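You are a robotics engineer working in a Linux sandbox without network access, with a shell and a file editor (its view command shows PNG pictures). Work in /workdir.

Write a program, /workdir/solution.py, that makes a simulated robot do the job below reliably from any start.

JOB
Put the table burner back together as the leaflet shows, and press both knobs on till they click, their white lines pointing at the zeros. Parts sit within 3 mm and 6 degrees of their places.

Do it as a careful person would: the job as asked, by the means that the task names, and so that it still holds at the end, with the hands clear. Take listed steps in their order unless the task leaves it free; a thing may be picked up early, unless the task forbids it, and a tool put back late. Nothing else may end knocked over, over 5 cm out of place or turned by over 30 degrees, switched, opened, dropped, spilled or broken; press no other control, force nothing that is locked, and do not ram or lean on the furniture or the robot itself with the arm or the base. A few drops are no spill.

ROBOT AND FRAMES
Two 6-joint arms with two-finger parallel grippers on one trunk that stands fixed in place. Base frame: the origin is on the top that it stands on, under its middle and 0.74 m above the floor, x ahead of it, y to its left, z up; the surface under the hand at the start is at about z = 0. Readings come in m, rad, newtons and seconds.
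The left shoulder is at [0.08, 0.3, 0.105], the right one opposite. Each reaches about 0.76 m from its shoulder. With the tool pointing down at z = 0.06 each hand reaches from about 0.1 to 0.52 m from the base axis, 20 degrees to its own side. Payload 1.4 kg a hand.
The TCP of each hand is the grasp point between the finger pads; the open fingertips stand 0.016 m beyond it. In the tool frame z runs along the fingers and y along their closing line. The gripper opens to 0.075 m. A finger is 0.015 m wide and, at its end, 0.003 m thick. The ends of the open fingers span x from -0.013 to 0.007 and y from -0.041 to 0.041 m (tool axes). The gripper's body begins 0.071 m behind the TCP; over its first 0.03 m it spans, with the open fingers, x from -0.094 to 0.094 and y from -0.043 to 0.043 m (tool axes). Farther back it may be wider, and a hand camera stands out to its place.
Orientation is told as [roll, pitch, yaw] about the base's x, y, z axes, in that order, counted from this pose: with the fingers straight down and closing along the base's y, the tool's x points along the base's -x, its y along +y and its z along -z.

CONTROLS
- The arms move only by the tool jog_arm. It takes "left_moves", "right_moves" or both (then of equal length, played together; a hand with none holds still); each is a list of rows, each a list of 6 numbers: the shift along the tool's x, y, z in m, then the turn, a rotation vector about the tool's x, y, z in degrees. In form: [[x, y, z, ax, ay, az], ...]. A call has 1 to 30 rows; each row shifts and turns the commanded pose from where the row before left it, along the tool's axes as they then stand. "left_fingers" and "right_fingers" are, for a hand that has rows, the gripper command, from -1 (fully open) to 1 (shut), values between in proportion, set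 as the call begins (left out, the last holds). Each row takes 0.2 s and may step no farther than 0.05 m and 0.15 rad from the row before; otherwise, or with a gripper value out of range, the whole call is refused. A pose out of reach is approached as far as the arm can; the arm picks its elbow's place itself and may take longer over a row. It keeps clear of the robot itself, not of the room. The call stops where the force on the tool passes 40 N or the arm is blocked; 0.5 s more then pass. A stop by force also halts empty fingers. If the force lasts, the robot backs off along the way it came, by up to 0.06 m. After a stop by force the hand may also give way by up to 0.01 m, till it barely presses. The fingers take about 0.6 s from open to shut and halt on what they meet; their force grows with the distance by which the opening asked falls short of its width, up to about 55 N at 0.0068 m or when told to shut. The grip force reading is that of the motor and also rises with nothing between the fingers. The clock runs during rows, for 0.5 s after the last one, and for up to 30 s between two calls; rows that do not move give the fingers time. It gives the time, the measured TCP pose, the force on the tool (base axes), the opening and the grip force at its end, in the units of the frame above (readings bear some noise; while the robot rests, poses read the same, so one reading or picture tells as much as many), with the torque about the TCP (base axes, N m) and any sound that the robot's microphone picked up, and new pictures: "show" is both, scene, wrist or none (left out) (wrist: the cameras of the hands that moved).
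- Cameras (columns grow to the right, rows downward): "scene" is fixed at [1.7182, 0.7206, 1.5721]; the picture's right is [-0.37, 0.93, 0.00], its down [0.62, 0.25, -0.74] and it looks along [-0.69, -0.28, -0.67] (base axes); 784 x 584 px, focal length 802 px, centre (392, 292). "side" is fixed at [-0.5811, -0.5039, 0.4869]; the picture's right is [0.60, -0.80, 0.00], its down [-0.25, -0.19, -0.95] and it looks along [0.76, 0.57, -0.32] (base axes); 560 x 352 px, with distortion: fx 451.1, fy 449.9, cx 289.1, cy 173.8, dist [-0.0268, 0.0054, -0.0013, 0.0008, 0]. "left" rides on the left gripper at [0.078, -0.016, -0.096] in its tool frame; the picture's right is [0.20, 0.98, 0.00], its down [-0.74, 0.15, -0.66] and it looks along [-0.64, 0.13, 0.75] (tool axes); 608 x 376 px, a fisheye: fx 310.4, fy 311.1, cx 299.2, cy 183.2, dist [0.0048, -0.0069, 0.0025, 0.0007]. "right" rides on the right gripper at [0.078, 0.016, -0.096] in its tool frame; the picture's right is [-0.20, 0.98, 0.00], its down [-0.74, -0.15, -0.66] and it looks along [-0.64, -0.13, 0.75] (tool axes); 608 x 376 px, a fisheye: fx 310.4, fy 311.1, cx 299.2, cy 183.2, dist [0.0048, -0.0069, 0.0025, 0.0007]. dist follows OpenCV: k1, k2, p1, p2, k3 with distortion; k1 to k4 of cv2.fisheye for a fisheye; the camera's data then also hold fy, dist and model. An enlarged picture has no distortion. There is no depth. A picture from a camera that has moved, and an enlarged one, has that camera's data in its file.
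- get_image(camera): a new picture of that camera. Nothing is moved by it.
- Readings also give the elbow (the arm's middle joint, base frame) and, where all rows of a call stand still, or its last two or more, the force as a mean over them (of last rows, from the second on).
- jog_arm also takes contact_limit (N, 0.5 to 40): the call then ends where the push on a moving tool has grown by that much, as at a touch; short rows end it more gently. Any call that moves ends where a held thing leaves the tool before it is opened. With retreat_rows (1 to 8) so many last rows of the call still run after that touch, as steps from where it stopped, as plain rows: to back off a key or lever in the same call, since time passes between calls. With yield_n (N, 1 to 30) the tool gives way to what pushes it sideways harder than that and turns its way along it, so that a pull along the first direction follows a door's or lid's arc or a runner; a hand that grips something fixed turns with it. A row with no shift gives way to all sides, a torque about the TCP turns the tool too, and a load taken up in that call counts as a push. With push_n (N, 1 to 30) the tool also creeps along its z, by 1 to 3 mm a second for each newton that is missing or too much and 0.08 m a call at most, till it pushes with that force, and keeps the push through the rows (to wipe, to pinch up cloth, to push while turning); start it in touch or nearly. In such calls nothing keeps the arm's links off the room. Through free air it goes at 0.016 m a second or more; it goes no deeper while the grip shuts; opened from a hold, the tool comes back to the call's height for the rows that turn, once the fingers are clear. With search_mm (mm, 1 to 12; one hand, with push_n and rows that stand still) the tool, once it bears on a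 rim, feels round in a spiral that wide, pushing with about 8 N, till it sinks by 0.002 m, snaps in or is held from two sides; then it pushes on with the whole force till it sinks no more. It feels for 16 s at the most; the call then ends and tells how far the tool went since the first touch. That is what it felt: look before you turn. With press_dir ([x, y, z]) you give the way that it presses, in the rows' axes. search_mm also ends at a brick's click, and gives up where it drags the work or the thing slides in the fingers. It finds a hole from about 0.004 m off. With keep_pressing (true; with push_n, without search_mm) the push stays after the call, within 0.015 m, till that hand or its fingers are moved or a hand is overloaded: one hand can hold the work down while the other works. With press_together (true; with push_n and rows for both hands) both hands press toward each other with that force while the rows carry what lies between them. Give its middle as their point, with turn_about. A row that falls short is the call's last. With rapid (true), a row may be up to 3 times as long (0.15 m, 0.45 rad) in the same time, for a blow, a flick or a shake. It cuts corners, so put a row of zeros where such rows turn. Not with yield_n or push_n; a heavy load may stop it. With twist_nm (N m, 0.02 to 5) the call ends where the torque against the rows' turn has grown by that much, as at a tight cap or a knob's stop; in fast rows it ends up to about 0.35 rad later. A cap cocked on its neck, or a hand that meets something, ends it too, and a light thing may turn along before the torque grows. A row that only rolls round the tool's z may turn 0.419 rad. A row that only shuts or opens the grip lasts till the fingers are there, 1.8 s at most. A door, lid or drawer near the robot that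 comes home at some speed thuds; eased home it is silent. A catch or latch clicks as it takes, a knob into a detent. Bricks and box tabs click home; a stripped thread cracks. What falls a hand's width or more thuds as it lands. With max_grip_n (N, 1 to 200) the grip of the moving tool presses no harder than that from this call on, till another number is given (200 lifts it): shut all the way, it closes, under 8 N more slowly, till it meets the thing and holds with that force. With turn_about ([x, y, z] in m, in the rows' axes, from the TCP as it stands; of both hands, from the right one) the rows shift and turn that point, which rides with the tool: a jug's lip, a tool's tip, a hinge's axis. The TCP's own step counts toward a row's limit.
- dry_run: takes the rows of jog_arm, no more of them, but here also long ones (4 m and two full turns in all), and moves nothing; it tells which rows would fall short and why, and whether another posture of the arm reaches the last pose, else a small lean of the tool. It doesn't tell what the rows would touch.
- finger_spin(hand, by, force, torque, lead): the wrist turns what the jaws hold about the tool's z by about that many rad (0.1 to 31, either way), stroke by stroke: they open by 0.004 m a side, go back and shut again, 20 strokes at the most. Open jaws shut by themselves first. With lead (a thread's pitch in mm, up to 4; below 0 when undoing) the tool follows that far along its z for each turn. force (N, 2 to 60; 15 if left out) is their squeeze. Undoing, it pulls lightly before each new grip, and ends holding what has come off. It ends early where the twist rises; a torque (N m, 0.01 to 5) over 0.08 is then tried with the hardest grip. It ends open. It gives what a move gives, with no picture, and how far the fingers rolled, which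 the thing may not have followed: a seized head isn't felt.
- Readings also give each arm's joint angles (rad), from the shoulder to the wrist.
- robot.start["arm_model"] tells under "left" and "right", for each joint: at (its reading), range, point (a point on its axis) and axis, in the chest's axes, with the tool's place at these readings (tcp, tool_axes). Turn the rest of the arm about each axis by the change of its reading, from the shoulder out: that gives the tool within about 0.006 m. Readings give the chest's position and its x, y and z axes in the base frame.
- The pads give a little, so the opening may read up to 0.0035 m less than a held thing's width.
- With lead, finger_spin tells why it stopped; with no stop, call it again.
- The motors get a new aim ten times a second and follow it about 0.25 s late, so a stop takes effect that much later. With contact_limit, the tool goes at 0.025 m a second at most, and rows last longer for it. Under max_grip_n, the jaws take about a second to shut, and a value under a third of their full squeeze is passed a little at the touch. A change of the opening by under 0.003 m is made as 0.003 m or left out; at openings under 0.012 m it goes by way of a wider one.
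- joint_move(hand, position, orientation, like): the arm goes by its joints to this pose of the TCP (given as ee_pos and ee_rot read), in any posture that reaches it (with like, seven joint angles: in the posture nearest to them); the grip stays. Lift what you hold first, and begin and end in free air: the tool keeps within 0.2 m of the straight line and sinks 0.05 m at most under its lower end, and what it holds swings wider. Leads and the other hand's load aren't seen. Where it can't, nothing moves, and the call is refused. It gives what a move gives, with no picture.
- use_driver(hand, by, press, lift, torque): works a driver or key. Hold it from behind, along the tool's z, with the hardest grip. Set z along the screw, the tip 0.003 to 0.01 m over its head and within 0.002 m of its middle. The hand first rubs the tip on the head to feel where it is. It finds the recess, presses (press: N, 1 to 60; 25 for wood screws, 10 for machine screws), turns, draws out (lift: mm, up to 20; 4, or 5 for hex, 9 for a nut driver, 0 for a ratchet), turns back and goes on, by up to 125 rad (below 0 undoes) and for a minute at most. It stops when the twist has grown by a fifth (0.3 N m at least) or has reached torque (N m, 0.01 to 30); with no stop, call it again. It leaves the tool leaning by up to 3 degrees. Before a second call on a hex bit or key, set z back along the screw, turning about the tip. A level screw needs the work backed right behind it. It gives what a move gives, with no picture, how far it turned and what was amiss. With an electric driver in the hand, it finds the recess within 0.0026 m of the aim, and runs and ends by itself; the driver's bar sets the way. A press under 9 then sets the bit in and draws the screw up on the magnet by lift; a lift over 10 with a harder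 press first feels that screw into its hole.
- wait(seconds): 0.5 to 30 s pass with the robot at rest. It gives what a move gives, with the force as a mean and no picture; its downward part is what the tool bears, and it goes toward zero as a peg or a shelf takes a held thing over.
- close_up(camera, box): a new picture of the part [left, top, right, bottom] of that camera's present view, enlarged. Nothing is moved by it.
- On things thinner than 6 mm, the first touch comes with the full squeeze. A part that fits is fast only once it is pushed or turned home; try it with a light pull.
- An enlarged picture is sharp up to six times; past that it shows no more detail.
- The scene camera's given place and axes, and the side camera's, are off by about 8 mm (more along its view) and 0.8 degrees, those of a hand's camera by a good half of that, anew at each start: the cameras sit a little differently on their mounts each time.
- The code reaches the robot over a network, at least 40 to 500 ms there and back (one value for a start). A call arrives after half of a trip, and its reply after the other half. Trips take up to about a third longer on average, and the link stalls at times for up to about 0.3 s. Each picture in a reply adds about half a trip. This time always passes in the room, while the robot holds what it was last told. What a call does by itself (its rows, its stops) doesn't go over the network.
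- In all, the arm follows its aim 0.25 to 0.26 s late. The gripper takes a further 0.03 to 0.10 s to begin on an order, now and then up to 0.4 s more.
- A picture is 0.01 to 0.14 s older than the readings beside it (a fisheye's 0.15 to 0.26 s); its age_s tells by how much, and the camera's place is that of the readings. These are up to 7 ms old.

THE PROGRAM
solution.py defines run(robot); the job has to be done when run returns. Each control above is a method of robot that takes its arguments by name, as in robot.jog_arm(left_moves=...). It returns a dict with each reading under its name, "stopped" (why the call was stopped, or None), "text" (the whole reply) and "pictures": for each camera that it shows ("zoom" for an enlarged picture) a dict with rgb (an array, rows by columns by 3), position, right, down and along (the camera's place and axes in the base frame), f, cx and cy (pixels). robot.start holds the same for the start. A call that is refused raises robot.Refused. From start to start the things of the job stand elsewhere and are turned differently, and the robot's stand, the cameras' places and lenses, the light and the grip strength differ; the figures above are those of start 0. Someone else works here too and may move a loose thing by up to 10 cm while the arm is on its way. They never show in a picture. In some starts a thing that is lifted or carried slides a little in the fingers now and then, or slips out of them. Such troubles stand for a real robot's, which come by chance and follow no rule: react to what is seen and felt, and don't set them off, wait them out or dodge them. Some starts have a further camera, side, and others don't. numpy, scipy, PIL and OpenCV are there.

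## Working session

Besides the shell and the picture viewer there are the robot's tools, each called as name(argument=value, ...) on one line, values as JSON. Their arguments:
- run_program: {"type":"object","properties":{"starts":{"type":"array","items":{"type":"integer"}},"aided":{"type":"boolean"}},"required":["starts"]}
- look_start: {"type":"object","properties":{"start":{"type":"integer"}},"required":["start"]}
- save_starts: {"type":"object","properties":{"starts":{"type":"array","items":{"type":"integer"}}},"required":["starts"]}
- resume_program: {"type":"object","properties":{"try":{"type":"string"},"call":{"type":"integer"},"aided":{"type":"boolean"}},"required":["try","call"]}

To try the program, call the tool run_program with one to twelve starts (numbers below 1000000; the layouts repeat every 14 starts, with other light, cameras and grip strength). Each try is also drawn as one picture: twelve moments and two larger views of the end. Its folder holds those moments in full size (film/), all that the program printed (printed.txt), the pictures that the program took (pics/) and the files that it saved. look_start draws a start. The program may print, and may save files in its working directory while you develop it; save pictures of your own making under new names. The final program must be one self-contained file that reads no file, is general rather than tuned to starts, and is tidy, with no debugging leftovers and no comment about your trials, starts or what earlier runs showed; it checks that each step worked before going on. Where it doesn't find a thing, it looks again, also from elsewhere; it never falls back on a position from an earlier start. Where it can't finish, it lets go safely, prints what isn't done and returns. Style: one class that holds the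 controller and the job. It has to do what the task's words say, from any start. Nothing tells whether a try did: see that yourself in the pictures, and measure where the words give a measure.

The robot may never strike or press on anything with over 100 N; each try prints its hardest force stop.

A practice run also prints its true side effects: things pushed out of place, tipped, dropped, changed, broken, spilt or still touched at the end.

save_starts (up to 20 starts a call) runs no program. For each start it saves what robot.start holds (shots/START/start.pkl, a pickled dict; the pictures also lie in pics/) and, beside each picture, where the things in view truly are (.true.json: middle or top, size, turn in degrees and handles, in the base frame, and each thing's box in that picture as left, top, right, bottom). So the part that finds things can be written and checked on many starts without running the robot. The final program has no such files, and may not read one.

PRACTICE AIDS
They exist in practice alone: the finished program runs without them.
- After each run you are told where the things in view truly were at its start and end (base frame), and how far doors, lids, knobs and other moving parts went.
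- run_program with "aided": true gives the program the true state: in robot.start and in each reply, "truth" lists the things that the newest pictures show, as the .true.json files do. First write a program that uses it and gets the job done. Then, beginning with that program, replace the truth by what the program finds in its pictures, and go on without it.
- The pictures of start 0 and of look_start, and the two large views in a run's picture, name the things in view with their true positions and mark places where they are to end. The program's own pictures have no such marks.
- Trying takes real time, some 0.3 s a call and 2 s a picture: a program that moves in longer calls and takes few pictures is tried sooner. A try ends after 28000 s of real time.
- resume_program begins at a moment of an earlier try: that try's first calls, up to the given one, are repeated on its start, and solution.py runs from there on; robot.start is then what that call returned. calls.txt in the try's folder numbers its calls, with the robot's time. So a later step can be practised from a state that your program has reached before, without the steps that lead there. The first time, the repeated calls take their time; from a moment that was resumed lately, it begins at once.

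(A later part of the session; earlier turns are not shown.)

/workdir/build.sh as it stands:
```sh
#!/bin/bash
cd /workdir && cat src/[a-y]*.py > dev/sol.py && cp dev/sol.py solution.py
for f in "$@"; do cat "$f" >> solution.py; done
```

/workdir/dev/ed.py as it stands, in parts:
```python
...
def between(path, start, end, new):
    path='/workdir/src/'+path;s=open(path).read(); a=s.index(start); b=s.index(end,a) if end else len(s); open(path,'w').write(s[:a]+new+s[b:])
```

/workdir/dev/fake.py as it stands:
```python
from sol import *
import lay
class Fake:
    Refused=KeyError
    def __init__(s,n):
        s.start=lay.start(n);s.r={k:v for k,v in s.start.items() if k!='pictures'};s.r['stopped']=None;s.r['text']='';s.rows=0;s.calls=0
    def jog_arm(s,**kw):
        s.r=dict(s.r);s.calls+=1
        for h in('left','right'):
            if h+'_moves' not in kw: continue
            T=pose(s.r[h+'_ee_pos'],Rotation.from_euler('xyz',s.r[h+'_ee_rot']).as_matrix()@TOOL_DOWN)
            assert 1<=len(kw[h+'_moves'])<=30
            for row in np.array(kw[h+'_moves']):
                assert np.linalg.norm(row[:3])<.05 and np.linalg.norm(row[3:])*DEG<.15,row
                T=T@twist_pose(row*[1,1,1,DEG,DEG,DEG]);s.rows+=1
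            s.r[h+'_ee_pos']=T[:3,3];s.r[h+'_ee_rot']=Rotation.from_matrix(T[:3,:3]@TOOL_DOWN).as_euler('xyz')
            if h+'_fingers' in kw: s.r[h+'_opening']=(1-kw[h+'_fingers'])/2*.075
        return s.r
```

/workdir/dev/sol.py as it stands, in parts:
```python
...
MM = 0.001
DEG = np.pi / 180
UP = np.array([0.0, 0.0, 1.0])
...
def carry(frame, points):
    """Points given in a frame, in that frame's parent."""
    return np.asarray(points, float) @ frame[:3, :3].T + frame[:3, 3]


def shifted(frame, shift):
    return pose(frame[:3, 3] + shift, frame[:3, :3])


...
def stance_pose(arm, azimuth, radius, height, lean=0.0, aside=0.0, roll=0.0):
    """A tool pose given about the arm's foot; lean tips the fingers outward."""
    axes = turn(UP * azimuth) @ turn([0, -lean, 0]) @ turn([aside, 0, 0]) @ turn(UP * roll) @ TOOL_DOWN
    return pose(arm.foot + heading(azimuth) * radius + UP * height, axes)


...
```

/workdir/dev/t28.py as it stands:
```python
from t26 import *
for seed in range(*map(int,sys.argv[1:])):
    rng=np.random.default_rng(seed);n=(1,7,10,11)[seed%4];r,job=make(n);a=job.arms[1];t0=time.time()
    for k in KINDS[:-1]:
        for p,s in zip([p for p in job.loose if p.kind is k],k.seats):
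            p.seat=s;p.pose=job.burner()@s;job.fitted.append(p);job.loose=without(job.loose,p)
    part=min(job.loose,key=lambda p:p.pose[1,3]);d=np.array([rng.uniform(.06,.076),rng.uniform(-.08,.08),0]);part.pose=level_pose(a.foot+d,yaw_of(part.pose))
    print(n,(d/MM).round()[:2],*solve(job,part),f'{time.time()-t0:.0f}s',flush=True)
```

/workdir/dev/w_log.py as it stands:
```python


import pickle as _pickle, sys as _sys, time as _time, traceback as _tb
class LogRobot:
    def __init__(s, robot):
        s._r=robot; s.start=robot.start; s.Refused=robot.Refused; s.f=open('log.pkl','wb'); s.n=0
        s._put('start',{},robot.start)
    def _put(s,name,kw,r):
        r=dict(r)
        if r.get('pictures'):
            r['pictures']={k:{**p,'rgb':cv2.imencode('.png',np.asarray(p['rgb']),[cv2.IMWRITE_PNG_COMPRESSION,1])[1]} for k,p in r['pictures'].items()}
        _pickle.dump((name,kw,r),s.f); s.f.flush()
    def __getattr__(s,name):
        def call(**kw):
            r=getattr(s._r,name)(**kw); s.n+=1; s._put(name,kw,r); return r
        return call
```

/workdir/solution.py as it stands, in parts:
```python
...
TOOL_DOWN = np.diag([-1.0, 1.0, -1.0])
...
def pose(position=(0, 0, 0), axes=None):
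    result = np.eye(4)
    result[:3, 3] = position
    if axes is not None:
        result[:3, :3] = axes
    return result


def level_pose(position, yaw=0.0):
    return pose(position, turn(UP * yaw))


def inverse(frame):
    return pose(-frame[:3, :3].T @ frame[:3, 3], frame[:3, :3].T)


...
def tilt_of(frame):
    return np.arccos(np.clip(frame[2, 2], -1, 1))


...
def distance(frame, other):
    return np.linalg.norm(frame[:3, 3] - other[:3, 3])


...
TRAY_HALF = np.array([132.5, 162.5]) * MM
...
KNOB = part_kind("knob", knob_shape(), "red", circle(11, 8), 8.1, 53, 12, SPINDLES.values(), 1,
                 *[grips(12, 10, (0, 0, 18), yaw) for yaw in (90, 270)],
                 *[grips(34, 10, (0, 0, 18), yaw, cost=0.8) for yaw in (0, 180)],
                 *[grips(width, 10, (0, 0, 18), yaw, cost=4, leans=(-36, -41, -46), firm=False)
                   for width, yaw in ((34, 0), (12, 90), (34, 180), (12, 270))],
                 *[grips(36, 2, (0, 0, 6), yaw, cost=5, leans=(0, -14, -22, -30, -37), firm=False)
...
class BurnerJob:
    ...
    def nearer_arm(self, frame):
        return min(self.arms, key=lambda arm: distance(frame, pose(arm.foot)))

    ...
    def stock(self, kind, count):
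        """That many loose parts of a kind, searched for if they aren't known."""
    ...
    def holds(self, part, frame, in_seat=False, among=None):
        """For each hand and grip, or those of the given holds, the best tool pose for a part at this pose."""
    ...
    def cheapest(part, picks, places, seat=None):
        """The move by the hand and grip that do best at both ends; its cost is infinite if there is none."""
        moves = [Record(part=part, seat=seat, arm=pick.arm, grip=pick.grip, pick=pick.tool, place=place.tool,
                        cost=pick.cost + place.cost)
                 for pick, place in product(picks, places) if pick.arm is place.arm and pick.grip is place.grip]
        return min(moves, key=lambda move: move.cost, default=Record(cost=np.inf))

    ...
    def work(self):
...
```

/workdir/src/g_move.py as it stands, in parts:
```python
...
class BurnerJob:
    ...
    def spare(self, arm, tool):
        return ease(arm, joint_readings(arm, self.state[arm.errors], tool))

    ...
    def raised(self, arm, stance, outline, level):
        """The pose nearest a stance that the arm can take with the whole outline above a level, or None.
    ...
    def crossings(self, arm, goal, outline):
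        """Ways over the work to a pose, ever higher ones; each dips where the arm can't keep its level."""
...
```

```bash
cd /workdir; cat dev/t26.py; cat dev/ed.py
```

```text
"""Planner on parts that fell near their way. usage: t26.py seed0 seed1"""
from t6 import *
def scene(seed):
    rng=np.random.default_rng(abs(seed));n=seed%14;r,job=make(n)
    kind,tilt=[(BODIES[0],61),(BODIES[1],66),(BODIES[0],61),(BODIES[1],66),(BODIES[1],180),(BODIES[0],0),(CROWNS[0],180),(CAPS[1],180),(CAPS[0],0),(KNOB,124),(KNOB,0)][seed%11]
    if seed==-1: n=3;r,job=make(3);kind,tilt=BODIES[1],67
    for k in KINDS[:[k is kind for k in KINDS].index(True)]:
        for p,s in zip([p for p in job.loose if p.kind is k],k.seats):
            p.seat=s;p.pose=job.burner()@s;job.fitted.append(p);job.loose=without(job.loose,p)
    part=[p for p in job.loose if p.kind is kind][0];job.loose=without(job.loose,part)
    leaf=[t for t in lay.layout(n) if 'leaflet' in t['name']][0]['centre'][0]-.0965
    a,b=part.pose[:3,3],(job.burner()@kind.seats[0])[:3,3]
    while True:
        f=level_pose((0,0,0),rng.uniform(0,7))@pose(axes=turn([0,tilt*DEG,0]))
        xy=a+(b-a)*rng.uniform()+rng.normal(size=3)*.075
        if seed==-1: f=level_pose((0,0,0),150*DEG)@pose(axes=turn([0,tilt*DEG,0]));xy=np.array([.524,-.024,0])
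        f=shifted(f,(xy-carry(f,UP*kind.rim))*[1,1,0]);h=carry(f,kind.hull)
        if h[:,0].max()>leaf+.01 or h[:,0].min()<.05 or min(np.linalg.norm(h-arm.foot,axis=1).min() for arm in job.arms)<.06: continue
        z=max([.004*np.all(np.abs(carry(inverse(t),xy))[:2]<TRAY_HALF) for t in job.trays]+[.0505*np.all(np.abs(carry(inverse(job.burner()),xy))[:2]<(.15,.095))])
        f=shifted(f,UP*(z-h[:,2].min()));h=carry(f,kind.hull)
        if min(clearance(*t,h).min() for t in job.things()+[(TRAY,t) for t in job.trays])>0: break
    part.pose=f;job.note(part)
    return r,job,part,f'{seed} {short(kind)} t{tilt} {(carry(f,UP*kind.rim)/MM).round().astype(int)} r{distance(f,pose(job.nearer_arm(f).foot)):.2f} gap {min(clearance(*t,h).min() for t in job.things(part))/MM:.0f}:'
def solve(job,part):
    out=[]
    def stock(kind,count):
        if not any(p is part for p in job.loose): raise KeyError('NOPLAN')
        return [p for p in job.loose if p.kind is kind]
    job.stock=stock
    while len(out)<8 and not any(p is part for p in job.fitted):
        try:
            m=None;m=job.plan(part.kind);a=m.arm;kind=m.part.kind
            out.append(f"{short(kind)}{a.hand[0].upper()}{round(tilt_of(m.pick@pose(axes=TOOL_DOWN))/DEG)}:{m.cost:.0f}")
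            job.approach(a,drawn_back(m.pick,job.hover(kind,m.grip)+.015),m.grip.opening);job.follow(a,[m.pick]);a.load,a.grip,a.hold=m.part,m.grip,m.grip.hold;job.loose=without(job.loose,m.part);job.set_fingers(a,m.grip.width)
            if m.place is None:
                mt=job.meeting(a,without(job.arms,a)[0]);job.travel(a,mt.give);return out+['handover OK']
            job.approach(a,shifted(m.place,UP*(kind.depth+.02)));job.follow(a,[m.place]);p=job.let_go(a)
            if m.seat is None: out[-1]+='>(%d,%d,t%d)'%(*p.pose[:2,3]/MM,tilt_of(p.pose)/DEG)
            else: p.seat=m.seat;job.fitted.append(p);job.loose=without(job.loose,p)
        except RuntimeError as e:
            if m is None: return out+['FAIL noplan']
            out.append('<'+str(e)[-14:]+'>');job.mishaps.append(m.pick)
            if m.arm.load: return out+['FAIL loaded']
    return out+['OK' if len(out)<8 else 'FAIL long']
if __name__=='__main__':
  A=list(map(int,sys.argv[1:]))
  for seed in range(*A) if len(A)==2 else A:
    t0=time.time();r,job,part,txt=scene(seed);print(txt,*solve(job,part),f'{time.time()-t0:.0f}s',flush=True)
def sub(path, old, new):
    path='/workdir/src/'+path;s=open(path).read(); assert s.count(old)==1,(path,old,s.count(old)); open(path,'w').write(s.replace(old,new))
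def between(path, start, end, new):
    path='/workdir/src/'+path;s=open(path).read(); a=s.index(start); b=s.index(end,a) if end else len(s); open(path,'w').write(s[:a]+new+s[b:])
```

```bash
cd /workdir/dev; export OMP_NUM_THREADS=1 OPENBLAS_NUM_THREADS=1
cat > e1.py <<'EOF'
from ed import *
between('g_move.py','    def raised(','    def crossings(','''    def raised(self, arm, stance, outline, level):
        """The pose nearest a stance that the arm can take with the whole outline above a level, or None.

        The hand leans for that; close to the arm's foot it may also give way outward.
        """
        for outward, lean in product(range(0, 61 if stance[1] < 0.13 else 1, 12), sorted(range(-15, 40, 3), key=abs)):
            tool = stance_pose(arm, *np.add(stance, (0, outward * MM, 0, lean * DEG, 0, 0)))
            tool = shifted(tool, UP * max(0, level - carry(tool, outline)[:, 2].min()))
            if self.spare(arm, tool) > 0:
                return tool
        return None

''')
EOF
PYTHONPATH=. python e1.py; cd ..; ./build.sh; cd dev; (timeout 500 python t28.py 0 12 > a.txt 2>&1 &  timeout 500 python t28.py 12 24 > b.txt 2>&1; wait); cut -c1-150 a.txt b.txt
```

```text
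1 [ 70. -37.] knL0:1 knR46:29>(143,-95,t0) knL6:2 OK 7s
7 [68. 72.] knL0:3 knR46:48>(143,-216,t0) knR11:5 OK 9s
10 [ 64. -32.] knL0:1 knR46:42>(179,-335,t0) knR0:2 OK 4s
11 [ 61. -42.] knL0:1 FAIL noplan 4s
1 [75.  2.] knL0:1 knR46:27>(143,-95,t0) knL6:2 OK 7s
7 [73. 49.] knL0:3 knR30:17>(95,71,t0) knR0:1 OK 7s
10 [ 69. -25.] knL0:1 knR46:33>(119,-36,t0) knR0:1 OK 3s
11 [70. 64.] knL0:1 knR30:13>(107,-132,t0) knL0:2 OK 9s
1 [65. 78.] knL0:1 knR30:11>(144,-96,t0) knL6:3 OK 7s
7 [ 74. -34.] knL0:3 knR36:22>(95,71,t0) knR0:1 OK 8s
10 [ 75. -47.] knL0:1 knR37:22>(119,-36,t0) knR0:2 OK 3s
11 [62. -0.] knL0:1 FAIL noplan 3s
1 [64. 71.] knL0:1 knR30:14>(144,-96,t0) knL6:3 OK 8s
7 [74. 57.] knL0:3 knR30:16>(95,71,t0) knR0:1 OK 8s
10 [ 73. -22.] knL0:1 knR37:28>(119,-36,t0) knR0:2 OK 3s
11 [71. 51.] knL0:1 knR22:17>(107,-132,t0) knL12:4 OK 9s
1 [ 69. -11.] knL0:1 knR46:30>(143,-95,t0) knL6:2 OK 7s
7 [ 74. -54.] knL0:3 knR36:21>(95,71,t0) knR0:1 OK 8s
10 [66. 35.] knL0:1 knR36:20>(119,-36,t0) knR0:1 OK 3s
11 [67. 68.] knL0:1 knR30:11>(107,-132,t0) knL0:2 OK 8s
1 [64. -6.] knL0:1 FAIL noplan 2s
7 [72. 17.] knL0:3 knR30:25>(95,71,t0) knR0:1 OK 8s
10 [ 66. -48.] knL0:1 knR46:32>(179,-335,t0) knR0:2 OK 3s
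11 [71. 23.] knL0:1 knR30:30>(107,-131,t0) knL12:4 OK 8s
```

```bash
cd /workdir/dev; export OMP_NUM_THREADS=1 OPENBLAS_NUM_THREADS=1; cat w_res.py; echo ------; cat w_slip.py; (timeout 500 python t6.py 0 1 2 3 4 5 6 > a.txt 2>&1 &  timeout 500 python t6.py 7 8 9 10 11 12 13 > b.txt 2>&1; wait); cut -c1-260 a.txt b.txt
```

```text
class Dropper(BurnerJob):
    done=False
    def step(self):
        self.back=max(self.back,.46)
        if not self.done and self.arms[0].calibrated:
            self.done=True
            self.fitted=[Record(kind=k,seat=s,pose=self.burner()@s,sure=True) for k in(RING,BODIES[0]) for s in k.seats]
            self.missing=[Record(kind=BODIES[1],pose=pose((.44,0,.08)))]
        if self.done==1 and self.arms[1].calibrated:
            self.done=2;self.loose=[p for p in self.loose if p.kind is not BODIES[1] and p.kind is not RING and p.kind is not BODIES[0]]
        super().step()
    def due(self):
        return [k for k in super().due() if k is BODIES[1]]

def run(robot):
    global print
    start=dict(robot.start);start["pictures"]={h:robot.get_image(camera=h)["pictures"][h] for h in("left","right")}
    class R:
        def __getattr__(s,n): return start if n=='start' else getattr(robot,n)
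    r=LogRobot(R());p=print
    print=lambda *a:p(r.n,*a)
    try: Dropper(r).work()
    except Exception: print(_tb.format_exc()[-900:])
------

class Dropper(BurnerJob):
    force_fetch=True
    def __init__(self,robot):
        super().__init__(robot)
        self.rng=np.random.default_rng(int(abs(robot.start['left_ee_pos'][2])*1e4+abs(robot.start['right_ee_pos'][0])*1e6))
        pool=[RING,*BODIES,*BODIES,*CROWNS,*CAPS,SUPPORT,KNOB,KNOB]
        self.todo=[pool[i] for i in self.rng.choice(len(pool),5,replace=False)];self.armed=False;self.fetch=False
    def put_in(self,move):
        hit=[k is move.part.kind for k in self.todo]
        self.armed=any(hit)
        if self.armed: self.todo.pop(hit.index(True))
        return super().put_in(move)
    def go(self,arm,goal,opening=None):
        if not(self.armed and arm.load): return super().go(arm,goal,opening)
        self.armed=False;way=self.route(arm,goal,self.outline(arm,self.opening(arm)))
        k=int(self.rng.uniform(.1,.9)*len(way.across))
        self.follow(arm,way.up+way.across[:k]);print('test drop',arm.load.kind.name,(self.tool(arm)[:3,3]/MM).round())
        self.fetch=self.force_fetch
        self.follow(arm,way.across[k:k+3],opening=min(.075,arm.grip.opening+.01));self.lose(arm)
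    def plan(self,kind):
        parts=self.stock(kind,len(self.free_seats(kind)))
        for part in parts:
            if self.fetch and kind.rim and tilt_of(part.pose)>50*DEG:
                self.fetch=False
                move=min(self.fetchings(part),key=lambda m:m.cost,default=Record(cost=np.inf));print('test fetch',round(tilt_of(part.pose)/DEG),round(move.cost,1))
                if move.cost<np.inf: return move
        return super().plan(kind)

def run(robot):
    global print
    r=LogRobot(robot);p=print
    print=lambda *a:p(r.n,*[str(x).replace('Setback: the ','') for x in a]) if 'slipped' not in str(a) else None
    try: Dropper(r).work()
    except Exception: print(_tb.format_exc()[-900:])
0 drriL9:0.7 drriR9:0.8 laboL0:0.9 smboR12:1.7 lacrL26:4.4 smcrL0:1.0 lacaL0:0.9 smcaR12:1.8 pasuL6:1.0 pasuR0:1.3 knR6:1.1 knL0:1.2 rows 1017 18s
1 drriL9:0.7 drriR9:0.8 laboL0:1.3 smboR0:1.1 lacrR11:2.2 smcrL0:0.9 lacaL0:1.4 smcaR0:1.0 pasuR6:1.1 pasuL6:1.3 knL0:0.9 knR14:13.6w>(108,-120,0) knL17:3.7 rows 1244 24s
2 drriR9:0.7 drriL9:0.8 laboL0:1.4 smboR0:1.2 lacrR12:1.5 smcrL0:0.8 lacaL12:1.6 smcaR0:1.2 pasuL6:0.9 pasuR0:1.1 knL0:1.3 knR22:4.7 rows 1106 17s
3 drriL9:0.7 drriR9:0.8 laboL0:1.5 smboR12:2.0 lacrR0:3.4>(203,-59,0) lacrL0:1.7 smcrL0:0.8 lacaL12:1.6 smcaR11:2.4 pasuL6:1.6 pasuR12:2.1 knL0:1.0 knL26:5.8 rows 1133 25s
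4 drriR9:0.7 drriL9:0.8 laboL0:1.2 smboR0:1.1 lacrR0:1.2 smcrL0:0.8 lacaL0:1.3 smcaR0:0.9 pasuL6:1.0 pasuR6:1.3 knL0:1.3 knR11:4.1w rows 1166 27s
5 drriL9:0.7 drriR9:0.7 laboL0:1.2 smboR0:1.1 lacrR22:3.7 smcrL0:1.2 lacaL0:1.2 smcaR0:1.0 pasuR0:0.9 pasuL0:1.1 knR0:0.9 knL0:1.2 rows 1050 27s
6 drriL9:0.7 drriR9:0.8 laboL0:1.0 smboR11:2.3 lacrR0:0.9 smcrL0:0.9 lacaL0:0.9 smcaR11:2.0 pasuL6:1.0 pasuR6:1.0 knR6:1.7 knL11:4.7w rows 1137 22s
7 drriR9:0.7 drriL9:0.7 laboL12:1.8 smboR0:1.0 lacrR0:1.3 smcrL11:2.1 lacaL11:1.8 smcaR0:0.9 pasuR6:1.0 pasuL0:2.1 knR11:2.7 knL0:2.8w rows 1098 19s
8 drriL9:0.8 drriR9:0.8 laboL0:1.2 smboR0:1.1 lacrR11:2.1 smcrL0:0.9 lacaL0:1.1 smcaR0:1.0 pasuR6:1.0 pasuL6:1.2 knL0:1.2 knR12:1.7 rows 1138 20s
9 drriL9:0.8 drriR9:0.8 laboL0:3.0>(143,95,0) laboR0:1.0 smboR0:1.1 lacrR0:0.9 smcrL0:1.2 lacaR22:3.9 smcaR0:0.9 pasuR6:1.3 pasuL6:1.3 knR0:1.7 knL0:3.9>(204,59,0) knR6:1.7 rows 1267 27s
10 drriL9:0.7 drriR9:0.7 laboL0:1.0 smboR0:1.6 lacrR0:3.0>(143,-48,0) lacrL0:1.1 smcrL0:1.2 lacaL0:0.9 smcaR12:1.5 pasuL6:1.2 pasuR6:1.5 knL0:0.9 knR0:3.6 rows 1185 25s
11 drriL9:0.7 drriR9:0.8 laboL0:1.2 smboR0:1.1 lacrR11:1.9 smcrL0:0.9 lacaL0:1.1 smcaR0:0.9 pasuR6:1.0 pasuL0:1.0 knL0:0.9 knR22:8.1>(107,-132,0) knL0:1.7 rows 1256 27s
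12 drriR9:0.7 drriL9:0.8 laboL0:1.1 smboR0:1.2 lacrR12:1.6 smcrL0:0.8 lacaL0:1.1 smcaR0:1.2 pasuR0:1.1 pasuL6:1.2 knL0:1.5 knR0:2.6>(191,-60,0) knL0:1.0 rows 1166 31s
13 drriR9:0.7 drriL9:0.8 laboL0:1.3 smboR0:1.0 lacrR12:1.5 smcrL0:0.8 lacaL12:1.6 smcaR0:1.0 pasuR0:1.0 pasuL6:1.4 knR17:2.9 knL6:3.1w rows 1097 21s
```

```bash
cd /workdir; cat > dev/w_foot.py <<'EOF'


class Dropper(BurnerJob):
    moved=0
    def due(self):
        return [k for k in super().due() if k is KNOB]
    def plan(self,kind):
        if self.moved<2:
            arm=self.arms[self.moved];self.moved+=1
            rng=np.random.default_rng(int(abs(self.reading['time'])*1e3))
            parts=[p for p in self.stock(kind,2) if distance(p.pose,pose(self.nearer_arm(p.pose).foot))>.11]
            d=np.array([rng.uniform(.066,.074),rng.uniform(-.04,.04),0]);moves=[]
            for part in parts:
                picks=self.holds(part,part.pose)
                for yaw in range(0,360,30):
                    spot=level_pose(arm.foot+d,yaw*DEG);spot[2,3]=.004*any(np.all(np.abs(carry(inverse(t),spot[:3,3]))[:2]<TRAY_HALF) for t in self.trays)
                    moves.append(self.cheapest(part,picks,self.holds(part,spot,among=picks)))
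            moves=[m for m in moves if m.cost<np.inf];print('test foot',arm.hand,(d/MM).round(),len(moves))
            if moves: return moves[rng.integers(len(moves))]
        m=super().plan(kind);print('move',m.arm.hand,round(m.cost),round(tilt_of(m.pick@pose(axes=TOOL_DOWN))/DEG),m.grip.width)
        return m

def run(robot):
    global print
    r=LogRobot(robot);p=print
    print=lambda *a:p(r.n,*[str(x).replace('Setback: the ','') for x in a])
    try: Dropper(r).work()
    except Exception: print(_tb.format_exc()[-900:])
EOF
cp -r src dev/src_047; ./build.sh dev/w_log.py dev/w_foot.py
```

```text
(no output)
```

run_program(starts=[7,1,10,4], aided=true)

```text
start 7: the program ran to its end; ended at 329 s after 157 calls; force stops 0; side effects: none; picture: runs/047_start7/film.png
truly, at the start (base frame, m): table burner middle [0.295, -0.06, 0.033], turned -140.0 degrees; drip ring middle [0.265, 0.409, 0.011], turned -102.0 degrees; large burner body middle [0.426, 0.245, 0.022], turned -102.0 degrees; large flame crown middle [0.4, -0.32, 0.012], turned -90.0 degrees; large burner cap middle [0.262, 0.28, 0.011], turned -102.0 degrees; pan support middle [0.417, 0.371, 0.031], turned -102.0 degrees; drip ring middle [0.293, -0.447, 0.011], turned -90.0 degrees; small burner body middle [0.485, -0.32, 0.022], turned -90.0 degrees; small flame crown middle [0.343, 0.262, 0.012], turned -102.0 degrees; small burner cap middle [0.317, -0.32, 0.011], turned -90.0 degrees; pan support middle [0.45, -0.442, 0.031], turned -90.0 degrees; gas knob middle [0.201, 0.316, 0.016], turned -67.0 degrees; gas knob middle [0.171, -0.373, 0.012], turned 41.0 degrees; left burner tray middle [0.334, 0.341, 0.007], turned -102.0 degrees; right burner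 tray middle [0.375, -0.395, 0.007], turned -90.0 degrees; burner leaflet middle [0.645, -0.05, 0.133], turned -90.0 degrees
truly, at the end (base frame, m): table burner middle [0.295, -0.06, 0.033], turned -140.0 degrees; drip ring middle [0.265, 0.409, 0.011], turned -102.0 degrees; large burner body middle [0.426, 0.245, 0.022], turned -102.0 degrees; large flame crown middle [0.4, -0.32, 0.012], turned -90.0 degrees; large burner cap middle [0.262, 0.28, 0.011], turned -102.0 degrees; pan support middle [0.417, 0.371, 0.031], turned -102.0 degrees; drip ring middle [0.293, -0.447, 0.011], turned -90.0 degrees; small burner body middle [0.485, -0.32, 0.022], turned -90.0 degrees; small flame crown middle [0.343, 0.262, 0.012], turned -102.0 degrees; small burner cap middle [0.317, -0.32, 0.011], turned -90.0 degrees; pan support middle [0.45, -0.442, 0.031], turned -90.0 degrees; gas knob middle [0.144, 0.298, 0.02], turned -118.0 degrees; gas knob middle [0.171, -0.373, 0.012], turned 41.0 degrees; left burner tray middle [0.334, 0.341, 0.007], turned -102.0 degrees; right burner tray middle [0.375, -0.395, 0.007], turned -90.0 degrees; red staff t-shirt middle [0.188, -0.687, 0.044], its own corners (two of the hem, then the upper outer ends) [[0.179, -0.593, 0.005], [0.207, -0.697, 0.002], [0.058, -0.606, 0.012], [0.247, -0.617, 0.001]], the middle of its top edge [0.155, -0.798, 0.005], 12% lying open
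97 test foot left [71. -1.  0.] 9
115 test foot right [72. 10.  0.] 9
118 left hand was held up on its way.
118 move left 14 30 0.036000000000000004
121 left hand was held up on its way.
121 move left 18 30 0.036000000000000004
124 left hand was held up on its way.
124 move left 21 46 0.034
127 left hand was held up on its way.
127 move left 22 46 0.012
130 left hand was held up on its way.
130 move left 25 37 0.036000000000000004
133 left hand was held up on its way.
133 move left 26 46 0.012
136 left hand was held up on its way.
136 move left 28 46 0.034
139 left hand was held up on its way.
139 move left 34 46 0.012
142 left hand was held up on its way.
142 move left 35 22 0.036000000000000004
145 left hand was held up on its way.
145 move left 40 46 0.034
148 left hand was held up on its way.
148 move left 44 37 0.036000000000000004
151 left hand was held up on its way.
151 move left 47 46 0.012
154 left hand was held up on its way.
157 left hand was held up on its way.
157 Not done: knob not fitted, knob not fitted.

start 1: the program ran to its end; ended at 332 s after 176 calls; force stops 0; side effects: none; picture: runs/047_start1/film.png
truly, at the start (base frame, m): table burner middle [0.309, 0.059, 0.033], turned -165.0 degrees; drip ring middle [0.269, 0.406, 0.011], turned -88.0 degrees; large burner body middle [0.466, 0.287, 0.022], turned -88.0 degrees; large flame crown middle [0.41, -0.247, 0.012], turned -86.0 degrees; large burner cap middle [0.298, 0.28, 0.011], turned -88.0 degrees; pan support middle [0.426, 0.408, 0.031], turned -88.0 degrees; drip ring middle [0.313, -0.382, 0.011], turned -86.0 degrees; small burner body middle [0.494, -0.24, 0.022], turned -86.0 degrees; small flame crown middle [0.381, 0.284, 0.012], turned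 -88.0 degrees; small burner cap middle [0.327, -0.253, 0.011], turned -86.0 degrees; pan support middle [0.469, -0.365, 0.031], turned -86.0 degrees; gas knob middle [0.231, 0.3, 0.016], turned -53.0 degrees; gas knob middle [0.144, -0.249, 0.012], turned 127.0 degrees; right burner tray middle [0.391, -0.324, 0.007], turned -86.0 degrees; left burner tray middle [0.353, 0.357, 0.007], turned -88.0 degrees; burner leaflet middle [0.645, 0.05, 0.133], turned -90.0 degrees
truly, at the end (base frame, m): table burner middle [0.309, 0.059, 0.033], turned -165.0 degrees; drip ring middle [0.272, 0.405, 0.011], turned -86.0 degrees; large burner body middle [0.466, 0.287, 0.022], turned -88.0 degrees; large flame crown middle [0.41, -0.247, 0.012], turned -86.0 degrees; large burner cap middle [0.299, 0.28, 0.011], turned -88.0 degrees; pan support middle [0.426, 0.408, 0.031], turned -88.0 degrees; drip ring middle [0.313, -0.382, 0.011], turned -86.0 degrees; small burner body middle [0.494, -0.24, 0.022], turned -86.0 degrees; small flame crown middle [0.381, 0.284, 0.012], turned -88.0 degrees; small burner cap middle [0.327, -0.253, 0.011], turned -86.0 degrees; pan support middle [0.469, -0.365, 0.031], turned -86.0 degrees; gas knob middle [0.127, 0.3, 0.012], turned 61.0 degrees; gas knob middle [0.144, -0.249, 0.012], turned 127.0 degrees; red staff t-shirt middle [0.188, -0.587, 0.044], its own corners (two of the hem, then the upper outer ends) [[0.179, -0.493, 0.005], [0.207, -0.597, 0.002], [0.058, -0.506, 0.012], [0.247, -0.517, 0.001]], the middle of its top edge [0.155, -0.698, 0.005], 12% lying open; left burner tray middle [0.353, 0.357, 0.007], turned -88.0 degrees; right burner tray middle [0.391, -0.324, 0.007], turned -86.0 degrees
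97 test foot left [66.  1.  0.] 6
116 test foot right [68.  5.  0.] 0
116 move left 30 37 0.036000000000000004
125 left hand was held up on its way.
125 move left 34 37 0.036000000000000004
131 left hand was held up on its way.
131 move left 41 30 0.036000000000000004
134 left hand was held up on its way.
134 move left 47 41 0.034
140 knob needs another grip.
140 move left 65 37 0.036000000000000004
148 left hand was held up on its way.
148 move left 82 37 0.036000000000000004
153 left hand was held up on its way.
153 move left 104 37 0.036000000000000004
156 left hand was held up on its way.
156 move left 130 37 0.036000000000000004
159 left hand was held up on its way.
159 move left 160 37 0.036000000000000004
162 left hand was held up on its way.
162 move left 194 37 0.036000000000000004
165 left hand was held up on its way.
165 move left 232 37 0.036000000000000004
168 left hand was held up on its way.
168 move left 273 37 0.036000000000000004
171 left hand was held up on its way.
171 move left 319 37 0.036000000000000004
174 left hand was held up on its way.
176 Not done: knob not fitted, knob not fitted.

start 10: the program ran to its end; ended at 346 s after 192 calls; force stops 0; side effects: none; picture: runs/047_start10/film.png
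truly, at the start (base frame, m): table burner middle [0.338, 0.1, 0.033], turned -103.0 degrees; drip ring middle [0.274, 0.549, 0.011], turned -100.0 degrees; large burner body middle [0.44, 0.39, 0.022], turned -100.0 degrees; large flame crown middle [0.4, -0.17, 0.012], turned -90.0 degrees; large burner cap middle [0.275, 0.42, 0.011], turned -100.0 degrees; pan support middle [0.428, 0.516, 0.031], turned -100.0 degrees; drip ring middle [0.293, -0.297, 0.011], turned -90.0 degrees; small burner body middle [0.485, -0.17, 0.022], turned -90.0 degrees; small flame crown middle [0.357, 0.405, 0.012], turned -100.0 degrees; small burner cap middle [0.317, -0.17, 0.011], turned -90.0 degrees; pan support middle [0.45, -0.292, 0.031], turned -90.0 degrees; gas knob middle [0.213, 0.455, 0.016], turned -65.0 degrees; gas knob middle [0.168, -0.204, 0.012], turned -9.0 degrees; right burner tray middle [0.375, -0.245, 0.007], turned -90.0 degrees; left burner tray middle [0.345, 0.484, 0.007], turned -100.0 degrees; burner leaflet middle [0.645, 0.1, 0.133], turned -90.0 degrees
truly, at the end (base frame, m): table burner middle [0.338, 0.1, 0.033], turned -103.0 degrees; drip ring middle [0.274, 0.549, 0.011], turned -100.0 degrees; large burner body middle [0.44, 0.39, 0.022], turned -100.0 degrees; large flame crown middle [0.399, -0.171, 0.012], turned -90.0 degrees; large burner cap middle [0.275, 0.42, 0.011], turned -100.0 degrees; pan support middle [0.428, 0.516, 0.031], turned -100.0 degrees; drip ring middle [0.293, -0.298, 0.011], turned -90.0 degrees; small burner body middle [0.484, -0.17, 0.022], turned -90.0 degrees; small flame crown middle [0.357, 0.405, 0.012], turned -100.0 degrees; small burner cap middle [0.316, -0.171, 0.011], turned -90.0 degrees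; pan support middle [0.45, -0.292, 0.031], turned -90.0 degrees; gas knob middle [0.278, 0.195, 0.065], turned -103.0 degrees; gas knob middle [0.242, 0.043, 0.065], turned -103.0 degrees; red staff t-shirt middle [0.188, -0.537, 0.044], its own corners (two of the hem, then the upper outer ends) [[0.179, -0.443, 0.005], [0.207, -0.547, 0.002], [0.058, -0.456, 0.012], [0.247, -0.467, 0.001]], the middle of its top edge [0.155, -0.648, 0.005], 12% lying open; left burner tray middle [0.345, 0.484, 0.007], turned -100.0 degrees; right burner tray middle [0.374, -0.246, 0.007], turned -90.0 degrees
87 test foot left [68. -1.  0.] 12
106 test foot right [ 68. -17.   0.] 8
118 fingers didn't get down to the knob.
118 move right 5 11 0.012
146 move left 26 30 0.036000000000000004
167 move left 1 0 0.012
192 The burner is put together.

start 4: the program ran to its end; ended at 405 s after 220 calls; force stops 0; side effects: none; picture: runs/047_start4/film.png
truly, at the start (base frame, m): table burner middle [0.263, 0.039, 0.033], turned 173.0 degrees; drip ring middle [0.272, 0.419, 0.011], turned -97.0 degrees; large burner body middle [0.448, 0.27, 0.022], turned -97.0 degrees; large flame crown middle [0.393, -0.218, 0.012], turned -96.0 degrees; large burner cap middle [0.281, 0.29, 0.011], turned -97.0 degrees; pan support middle [0.427, 0.396, 0.031], turned -97.0 degrees; drip ring middle [0.274, -0.334, 0.011], turned -96.0 degrees; small burner body middle [0.478, -0.227, 0.022], turned -96.0 degrees; small flame crown middle [0.363, 0.28, 0.012], turned -97.0 degrees; small burner cap middle [0.31, -0.21, 0.011], turned -96.0 degrees; pan support middle [0.43, -0.345, 0.031], turned -96.0 degrees; gas knob middle [0.217, 0.321, 0.016], turned -62.0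 degrees; gas knob middle [0.249, -0.244, 0.016], turned -86.0 degrees; right burner tray middle [0.361, -0.29, 0.007], turned -96.0 degrees; left burner tray middle [0.347, 0.358, 0.007], turned -97.0 degrees; burner leaflet middle [0.639, 0.117, 0.133], turned -90.0 degrees
truly, at the end (base frame, m): table burner middle [0.263, 0.039, 0.033], turned 173.0 degrees; drip ring middle [0.272, 0.419, 0.011], turned -97.0 degrees; large burner body middle [0.448, 0.27, 0.022], turned -97.0 degrees; large flame crown middle [0.393, -0.218, 0.012], turned -96.0 degrees; large burner cap middle [0.281, 0.29, 0.011], turned -97.0 degrees; pan support middle [0.427, 0.395, 0.031], turned -97.0 degrees; drip ring middle [0.276, -0.328, 0.011], turned -96.0 degrees; small burner body middle [0.478, -0.227, 0.022], turned -96.0 degrees; small flame crown middle [0.363, 0.28, 0.012], turned -97.0 degrees; small burner cap middle [0.31, -0.21, 0.011], turned -96.0 degrees; pan support middle [0.431, -0.345, 0.031], turned -96.0 degrees; gas knob middle [0.136, 0.276, 0.012], turned -118.0 degrees; gas knob middle [0.196, 0.128, 0.065], turned 172.0 degrees; red staff t-shirt middle [0.188, -0.587, 0.044], its own corners (two of the hem, then the upper outer ends) [[0.179, -0.493, 0.005], [0.207, -0.597, 0.002], [0.058, -0.506, 0.012], [0.247, -0.517, 0.001]], the middle of its top edge [0.155, -0.698, 0.005], 12% lying open; left burner tray middle [0.347, 0.358, 0.007], turned -97.0 degrees; right burner tray middle [0.361, -0.29, 0.007], turned -96.0 degrees
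80 test foot left [ 71. -24.   0.] 10
97 test foot right [74. 30.  0.] 9
118 move right 16 30 0.036000000000000004
138 move left 2 0 0.012
163 move left 27 30 0.036000000000000004
172 fingers didn't get down to the knob.
172 move left 36 30 0.036000000000000004
175 left hand was held up on its way.
175 move left 44 30 0.036000000000000004
178 left hand was held up on its way.
178 move left 56 30 0.036000000000000004
181 left hand was held up on its way.
181 move left 72 30 0.036000000000000004
184 left hand was held up on its way.
184 move left 92 30 0.0358
187 left hand was held up on its way.
187 move left 111 30 0.0358
190 left hand was held up on its way.
190 move left 133 30 0.0358
193 left hand was held up on its way.
193 move left 159 30 0.0358
196 left hand was held up on its way.
196 move left 186 30 0.0358
199 left hand was held up on its way.
199 move left 219 30 0.0358
202 left hand was held up on its way.
202 move left 252 30 0.0358
205 left hand was held up on its way.
205 move left 291 30 0.0358
208 left hand was held up on its way.
208 move left 330 30 0.0358
211 left hand was held up on its way.
211 move left 376 30 0.0358
214 left hand was held up on its way.
214 move left 420 30 0.0358
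217 left hand was held up on its way.
220 left hand was held up on its way.
220 Not done: knob not fitted.
```

```bash
cd /workdir; ./build.sh; cat dev/w_log.py; cat dev/tr.py; cat dev/rep.py; ls runs/047_start7 | head -20; sed -n 108,122p runs/047_start7/calls.txt | cut -c1-400
```

```text
import pickle as _pickle, sys as _sys, time as _time, traceback as _tb
class LogRobot:
    def __init__(s, robot):
        s._r=robot; s.start=robot.start; s.Refused=robot.Refused; s.f=open('log.pkl','wb'); s.n=0
        s._put('start',{},robot.start)
    def _put(s,name,kw,r):
        r=dict(r)
        if r.get('pictures'):
            r['pictures']={k:{**p,'rgb':cv2.imencode('.png',np.asarray(p['rgb']),[cv2.IMWRITE_PNG_COMPRESSION,1])[1]} for k,p in r['pictures'].items()}
        _pickle.dump((name,kw,r),s.f); s.f.flush()
    def __getattr__(s,name):
        def call(**kw):
            r=getattr(s._r,name)(**kw); s.n+=1; s._put(name,kw,r); return r
        return call
"""Replays a run with the run's own solution.py and prints a compact trace. usage: trace.py run [from] [to]"""
import sys,glob,types
from rep import *
import rep
def module(run):
    src=open(glob.glob(f'/workdir/runs/{run}/solution.py')[0]).read()
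    m=types.ModuleType('m');exec(compile(src,'solution.py','exec'),m.__dict__);return m
def f1(a): return '['+' '.join(f'{x:.1f}' for x in a)+']'
class _P(pickle.Pickler):
    def persistent_id(s,o): return s.ids.get(id(o))
def consts(m):
    d={}
    for i,k in enumerate(m.KINDS):
        d['k',i]=k
        for j,x in enumerate(k.seats): d['s',i,j]=x
        for j,x in enumerate(k.grips): d['g',i,j]=x
    return d
def snap(m,job,path):
    d={k:v for k,v in vars(job).items() if k!='robot' and not callable(v)}
    d['surveys']=[Record(**{k:x for k,x in vars(v).items() if k!='tone'}) for v in job.surveys]
    with open(path,'wb') as f:
        p=_P(f);p.ids={id(v):k for k,v in consts(m).items()};p.dump(d)
def unsnap(path):
    import sol
    u=pickle.Unpickler(open(path,'rb'));c=consts(sol)
    class U_(pickle.Unpickler):
        def persistent_load(s,k): return c[k]
    job=object.__new__(sol.BurnerJob);vars(job).update(U_(open(path,'rb')).load())
    for v in job.surveys: v.tone=np.log(cv2.GaussianBlur(v.rgb.astype(np.float32),(0,0),.7)+20)
    return job
def trace(run,lo=0,hi=1e9,jogs=False,quiet=False):
    m=module(run);L=load(run);R=Replay(L);job=getattr(m,"Dropper",m.BurnerJob)(R);rec=[]
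    def P(*a):
        if lo<=R.n<=hi and not quiet: print(R.n,*a)
        if R.n>hi: raise End()
    last={}
    ofs=m.fit_shape
    def fs(*a,**k):
        last['fit']=f=ofs(*a,**k);return f
    m.fit_shape=fs
    def hook(name,after,before=None):
        o=getattr(job,name,None)
        if o is None: return
        def w(*a,**k):
            b=before(*a,**k) if before else None
            r=o(*a,**k);after(r,b,*a,**k);return r
        setattr(job,name,w)
    def a_jog(r,b,arm,rows,opening=None,**o):
        rd=job.reading;h=arm.hand
        odd=[f'{k}: {v}' for k,v in rd.items() if not any(k.startswith(p) for p in('left_','right_','chest','time','text','pictures','truth','stopped','head','stops so','left joints','right joints'))]
        if jogs or rd['stopped'] or odd:
            P('    jog',len(rows),o or '',f1(job.tool(arm)[:3,3]/MM),'F',rd[h+'_contact_force'],'op',rd[h+'_opening'],rd[h+'_finger_force'],(rd['stopped'] or '')[:110],str(odd)[:250] if odd else '')
    hook('jog',a_jog)
    hook('plan',lambda r,b,kind:P('PLAN',kind.name,r.arm.hand,f'cost {r.cost:.1f} w{r.grip.width/MM:.0f}','turning' if r.place is None else 'relay' if r.seat is None else '',*[(m.stance_of(r.arm,t)/[DEG,MM,MM,DEG,DEG,DEG]).round().astype(int) for t in(r.pick,r.place) if t is not None],'part',f1(m.carry(r.part.pose,UP*r.part.kind.height/2)/MM),round(tilt_of(r.part.pose)/DEG)))
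    hook('pick_up',lambda r,b,mv:P('  picked opening',job.opening(mv.arm)))
    def a_load(r,b,v):
        r=r is not False
        f=last['fit'];last['load']=f'load {f.score:.2f}/{f.count} d{f1(pose_twist(v.arm.hold@inverse(b))/U)}' if r else f'load LOST {f.score:.2f}'
        rec.append(Record(n=R.n,what='load',view=v,kind=v.arm.load.kind.name,pose=f.pose,ok=r,score=f.score))
        if not r: P(last['load'])
    hook('sight_load',a_load,lambda v:v.arm.hold)
    def a_b(r,b,v):
        f=last['fit'];g=inverse(v.camera)@job.burner()
        last['b']=f'burner {"" if r else "FAIL "}{f.score:.2f}/{f.count} d{f1((pose_twist(inverse(v.tool)@g@inverse(b)@v.tool)/U)[:3])}'
        rec.append(Record(n=R.n,what='burner',view=v,pose=g,ok=r,score=f.score,fitted=[(p.kind.name,p.seat) for p in job.fitted],held=bool(v.arm.load)))
        if not v.arm.load: P('  ',last['b'])
    hook('sight_burner',a_b,lambda v:inverse(v.camera)@job.burner())
    hook('measure',lambda r,b,*a,**k:P('  off',f1(r/U),last['load'],last.get('b')))
    hook('sits_right',lambda r,b,arm,p:P('  sits',p.kind.name,r,round(last['sight'].score,2),f1(job.misfit(p.kind,p.seat,last['sight'].pose)/U)))
    osi=m.sight
    def si(*a,**k):
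        last['sight']=r=osi(*a,**k);return r
    m.sight=si
    hook('aim',lambda r,b,mv,v,sp:P(f"  aim {last['sight'].score:.2f}",f1((mv.part.pose-b)[:3,3]/MM),'z',round(mv.part.pose[2,3]/MM,1),'tilt',round(tilt_of(mv.part.pose)/DEG)),lambda mv,v,sp:mv.part.pose)
    import os
    ofi=m.find_strayed;cf=f'cache/fs_{run}.pkl';C=pickle.load(open(cf,'rb')) if os.path.exists(cf) else {}
    def fi(view,kind,place,screens=(),known=()):
        if R.n not in C:
            C[R.n]=dict(run=run,n=R.n,view={k:x for k,x in vars(view).items() if k not in('arm','tone','strayed')},kind=kind.name,screens=screens,known=[],res=[(p.pose,p.score,p.merit) for p in ofi(view,kind,place,screens,known)]);pickle.dump(C,open(cf,'wb'))
        P('  strayed',*[f"{np.round(carry(p,UP*kind.height/2)/MM).astype(int)} t{tilt_of(p)/DEG:.0f} {s:.2f} {me:.0f} |" for p,s,me in C[R.n]['res'][:2]])
        return [Record(kind=kind,pose=p,score=s,merit=me) for p,s,me in C[R.n]['res']]
    m.find_strayed=fi
    def pr(*a):
        P('PRINT',*a,round(last['sight'].score,2));snap(m,job,f'tr/{run}_{R.n}.pkl')
    m.print=pr
    try: job.work()
    except End as e: pass
    except RuntimeError as e: print('END',R.n,e)
    return job,rec,L
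if __name__=='__main__':
    a=sys.argv[1:];j='-j' in a;a=[x for x in a if x!='-j']
    trace(a[0],*map(int,a[1:]),jogs=j)
from sol import *
import pickle,glob,time
from mont import mont
np.set_printoptions(linewidth=200,suppress=True,precision=2)
U=spread_of(1,1)
def load(run):
    f=open(glob.glob(f'/workdir/runs/{run}/log.pkl')[0],'rb');L=[]
    while True:
        try: L.append(pickle.load(f))
        except Exception: break
    return L
def dec(r):
    r=dict(r)
    if r.get('pictures'): r['pictures']={k:{**p,'rgb':cv2.imdecode(p['rgb'],1)} for k,p in r['pictures'].items()}
    return r
class End(BaseException): pass
class Replay:
    """Answers pictures in order; every jog between pictures is answered loosely."""
    Refused=KeyError
    def __init__(s,L): s.L=L;s.n=0;s.start=dec(L[0][2])
    def __getattr__(s,name):
        def call(**kw):
            s.n+=1
            if s.n>=len(s.L) or s.L[s.n][0]!=name: raise End(s.n,name)
            return dec(s.L[s.n][2])
        return call
def view_at(job,L,i):
    name,kw,r=L[i];j=i
    while L[j][0] not in('jog_arm','start'): j-=1
    job.reading=L[j][2];arm=[a for a in job.arms if a.hand==kw['camera']][0]
    view=make_view(list(dec(r)['pictures'].values())[0])
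    view.arm, view.opening, view.joints = arm, job.opening(arm), joints_of(arm, job.read_tool(arm))
    view.mount = pose(arm.mount[:3,3],(inverse(job.read_tool(arm)) @ view.read)[:3,:3])
    return job.locate(view)
def draw(view,items,im=None,scale=1):
    im=cv2.resize(view.rgb,None,fx=scale,fy=scale,interpolation=cv2.INTER_CUBIC) if im is None else im
    for model,frame,col,*label in items:
        p,_=visible_edges(view,model,frame)
        for u,v in (project(view,p)+.5)*scale-.5: cv2.circle(im,(int(round(u)),int(round(v))),0 if scale==1 else 1,col,-1)
        if label:
            u,v=project(view,frame[:3,3])*scale;cv2.putText(im,label[0],(int(u)-25,int(v)),0,.4,(255,255,0),1,cv2.LINE_AA)
    return im
calls.txt
film
film.png
log.pkl
pics
printed.txt
solution.py
108 219.2 s jog_arm
109 221.9 s jog_arm
110 223.4 s jog_arm
111 223.7 s close_up
112 225.9 s jog_arm
113 227.4 s jog_arm
114 228.9 s jog_arm
115 230.2 s jog_arm
116 231.9 s jog_arm
117 233.0 s jog_arm
118 234.1 s jog_arm
119 237.2 s jog_arm
120 238.4 s jog_arm
121 239.5 s jog_arm
122 242.8 s jog_arm
```

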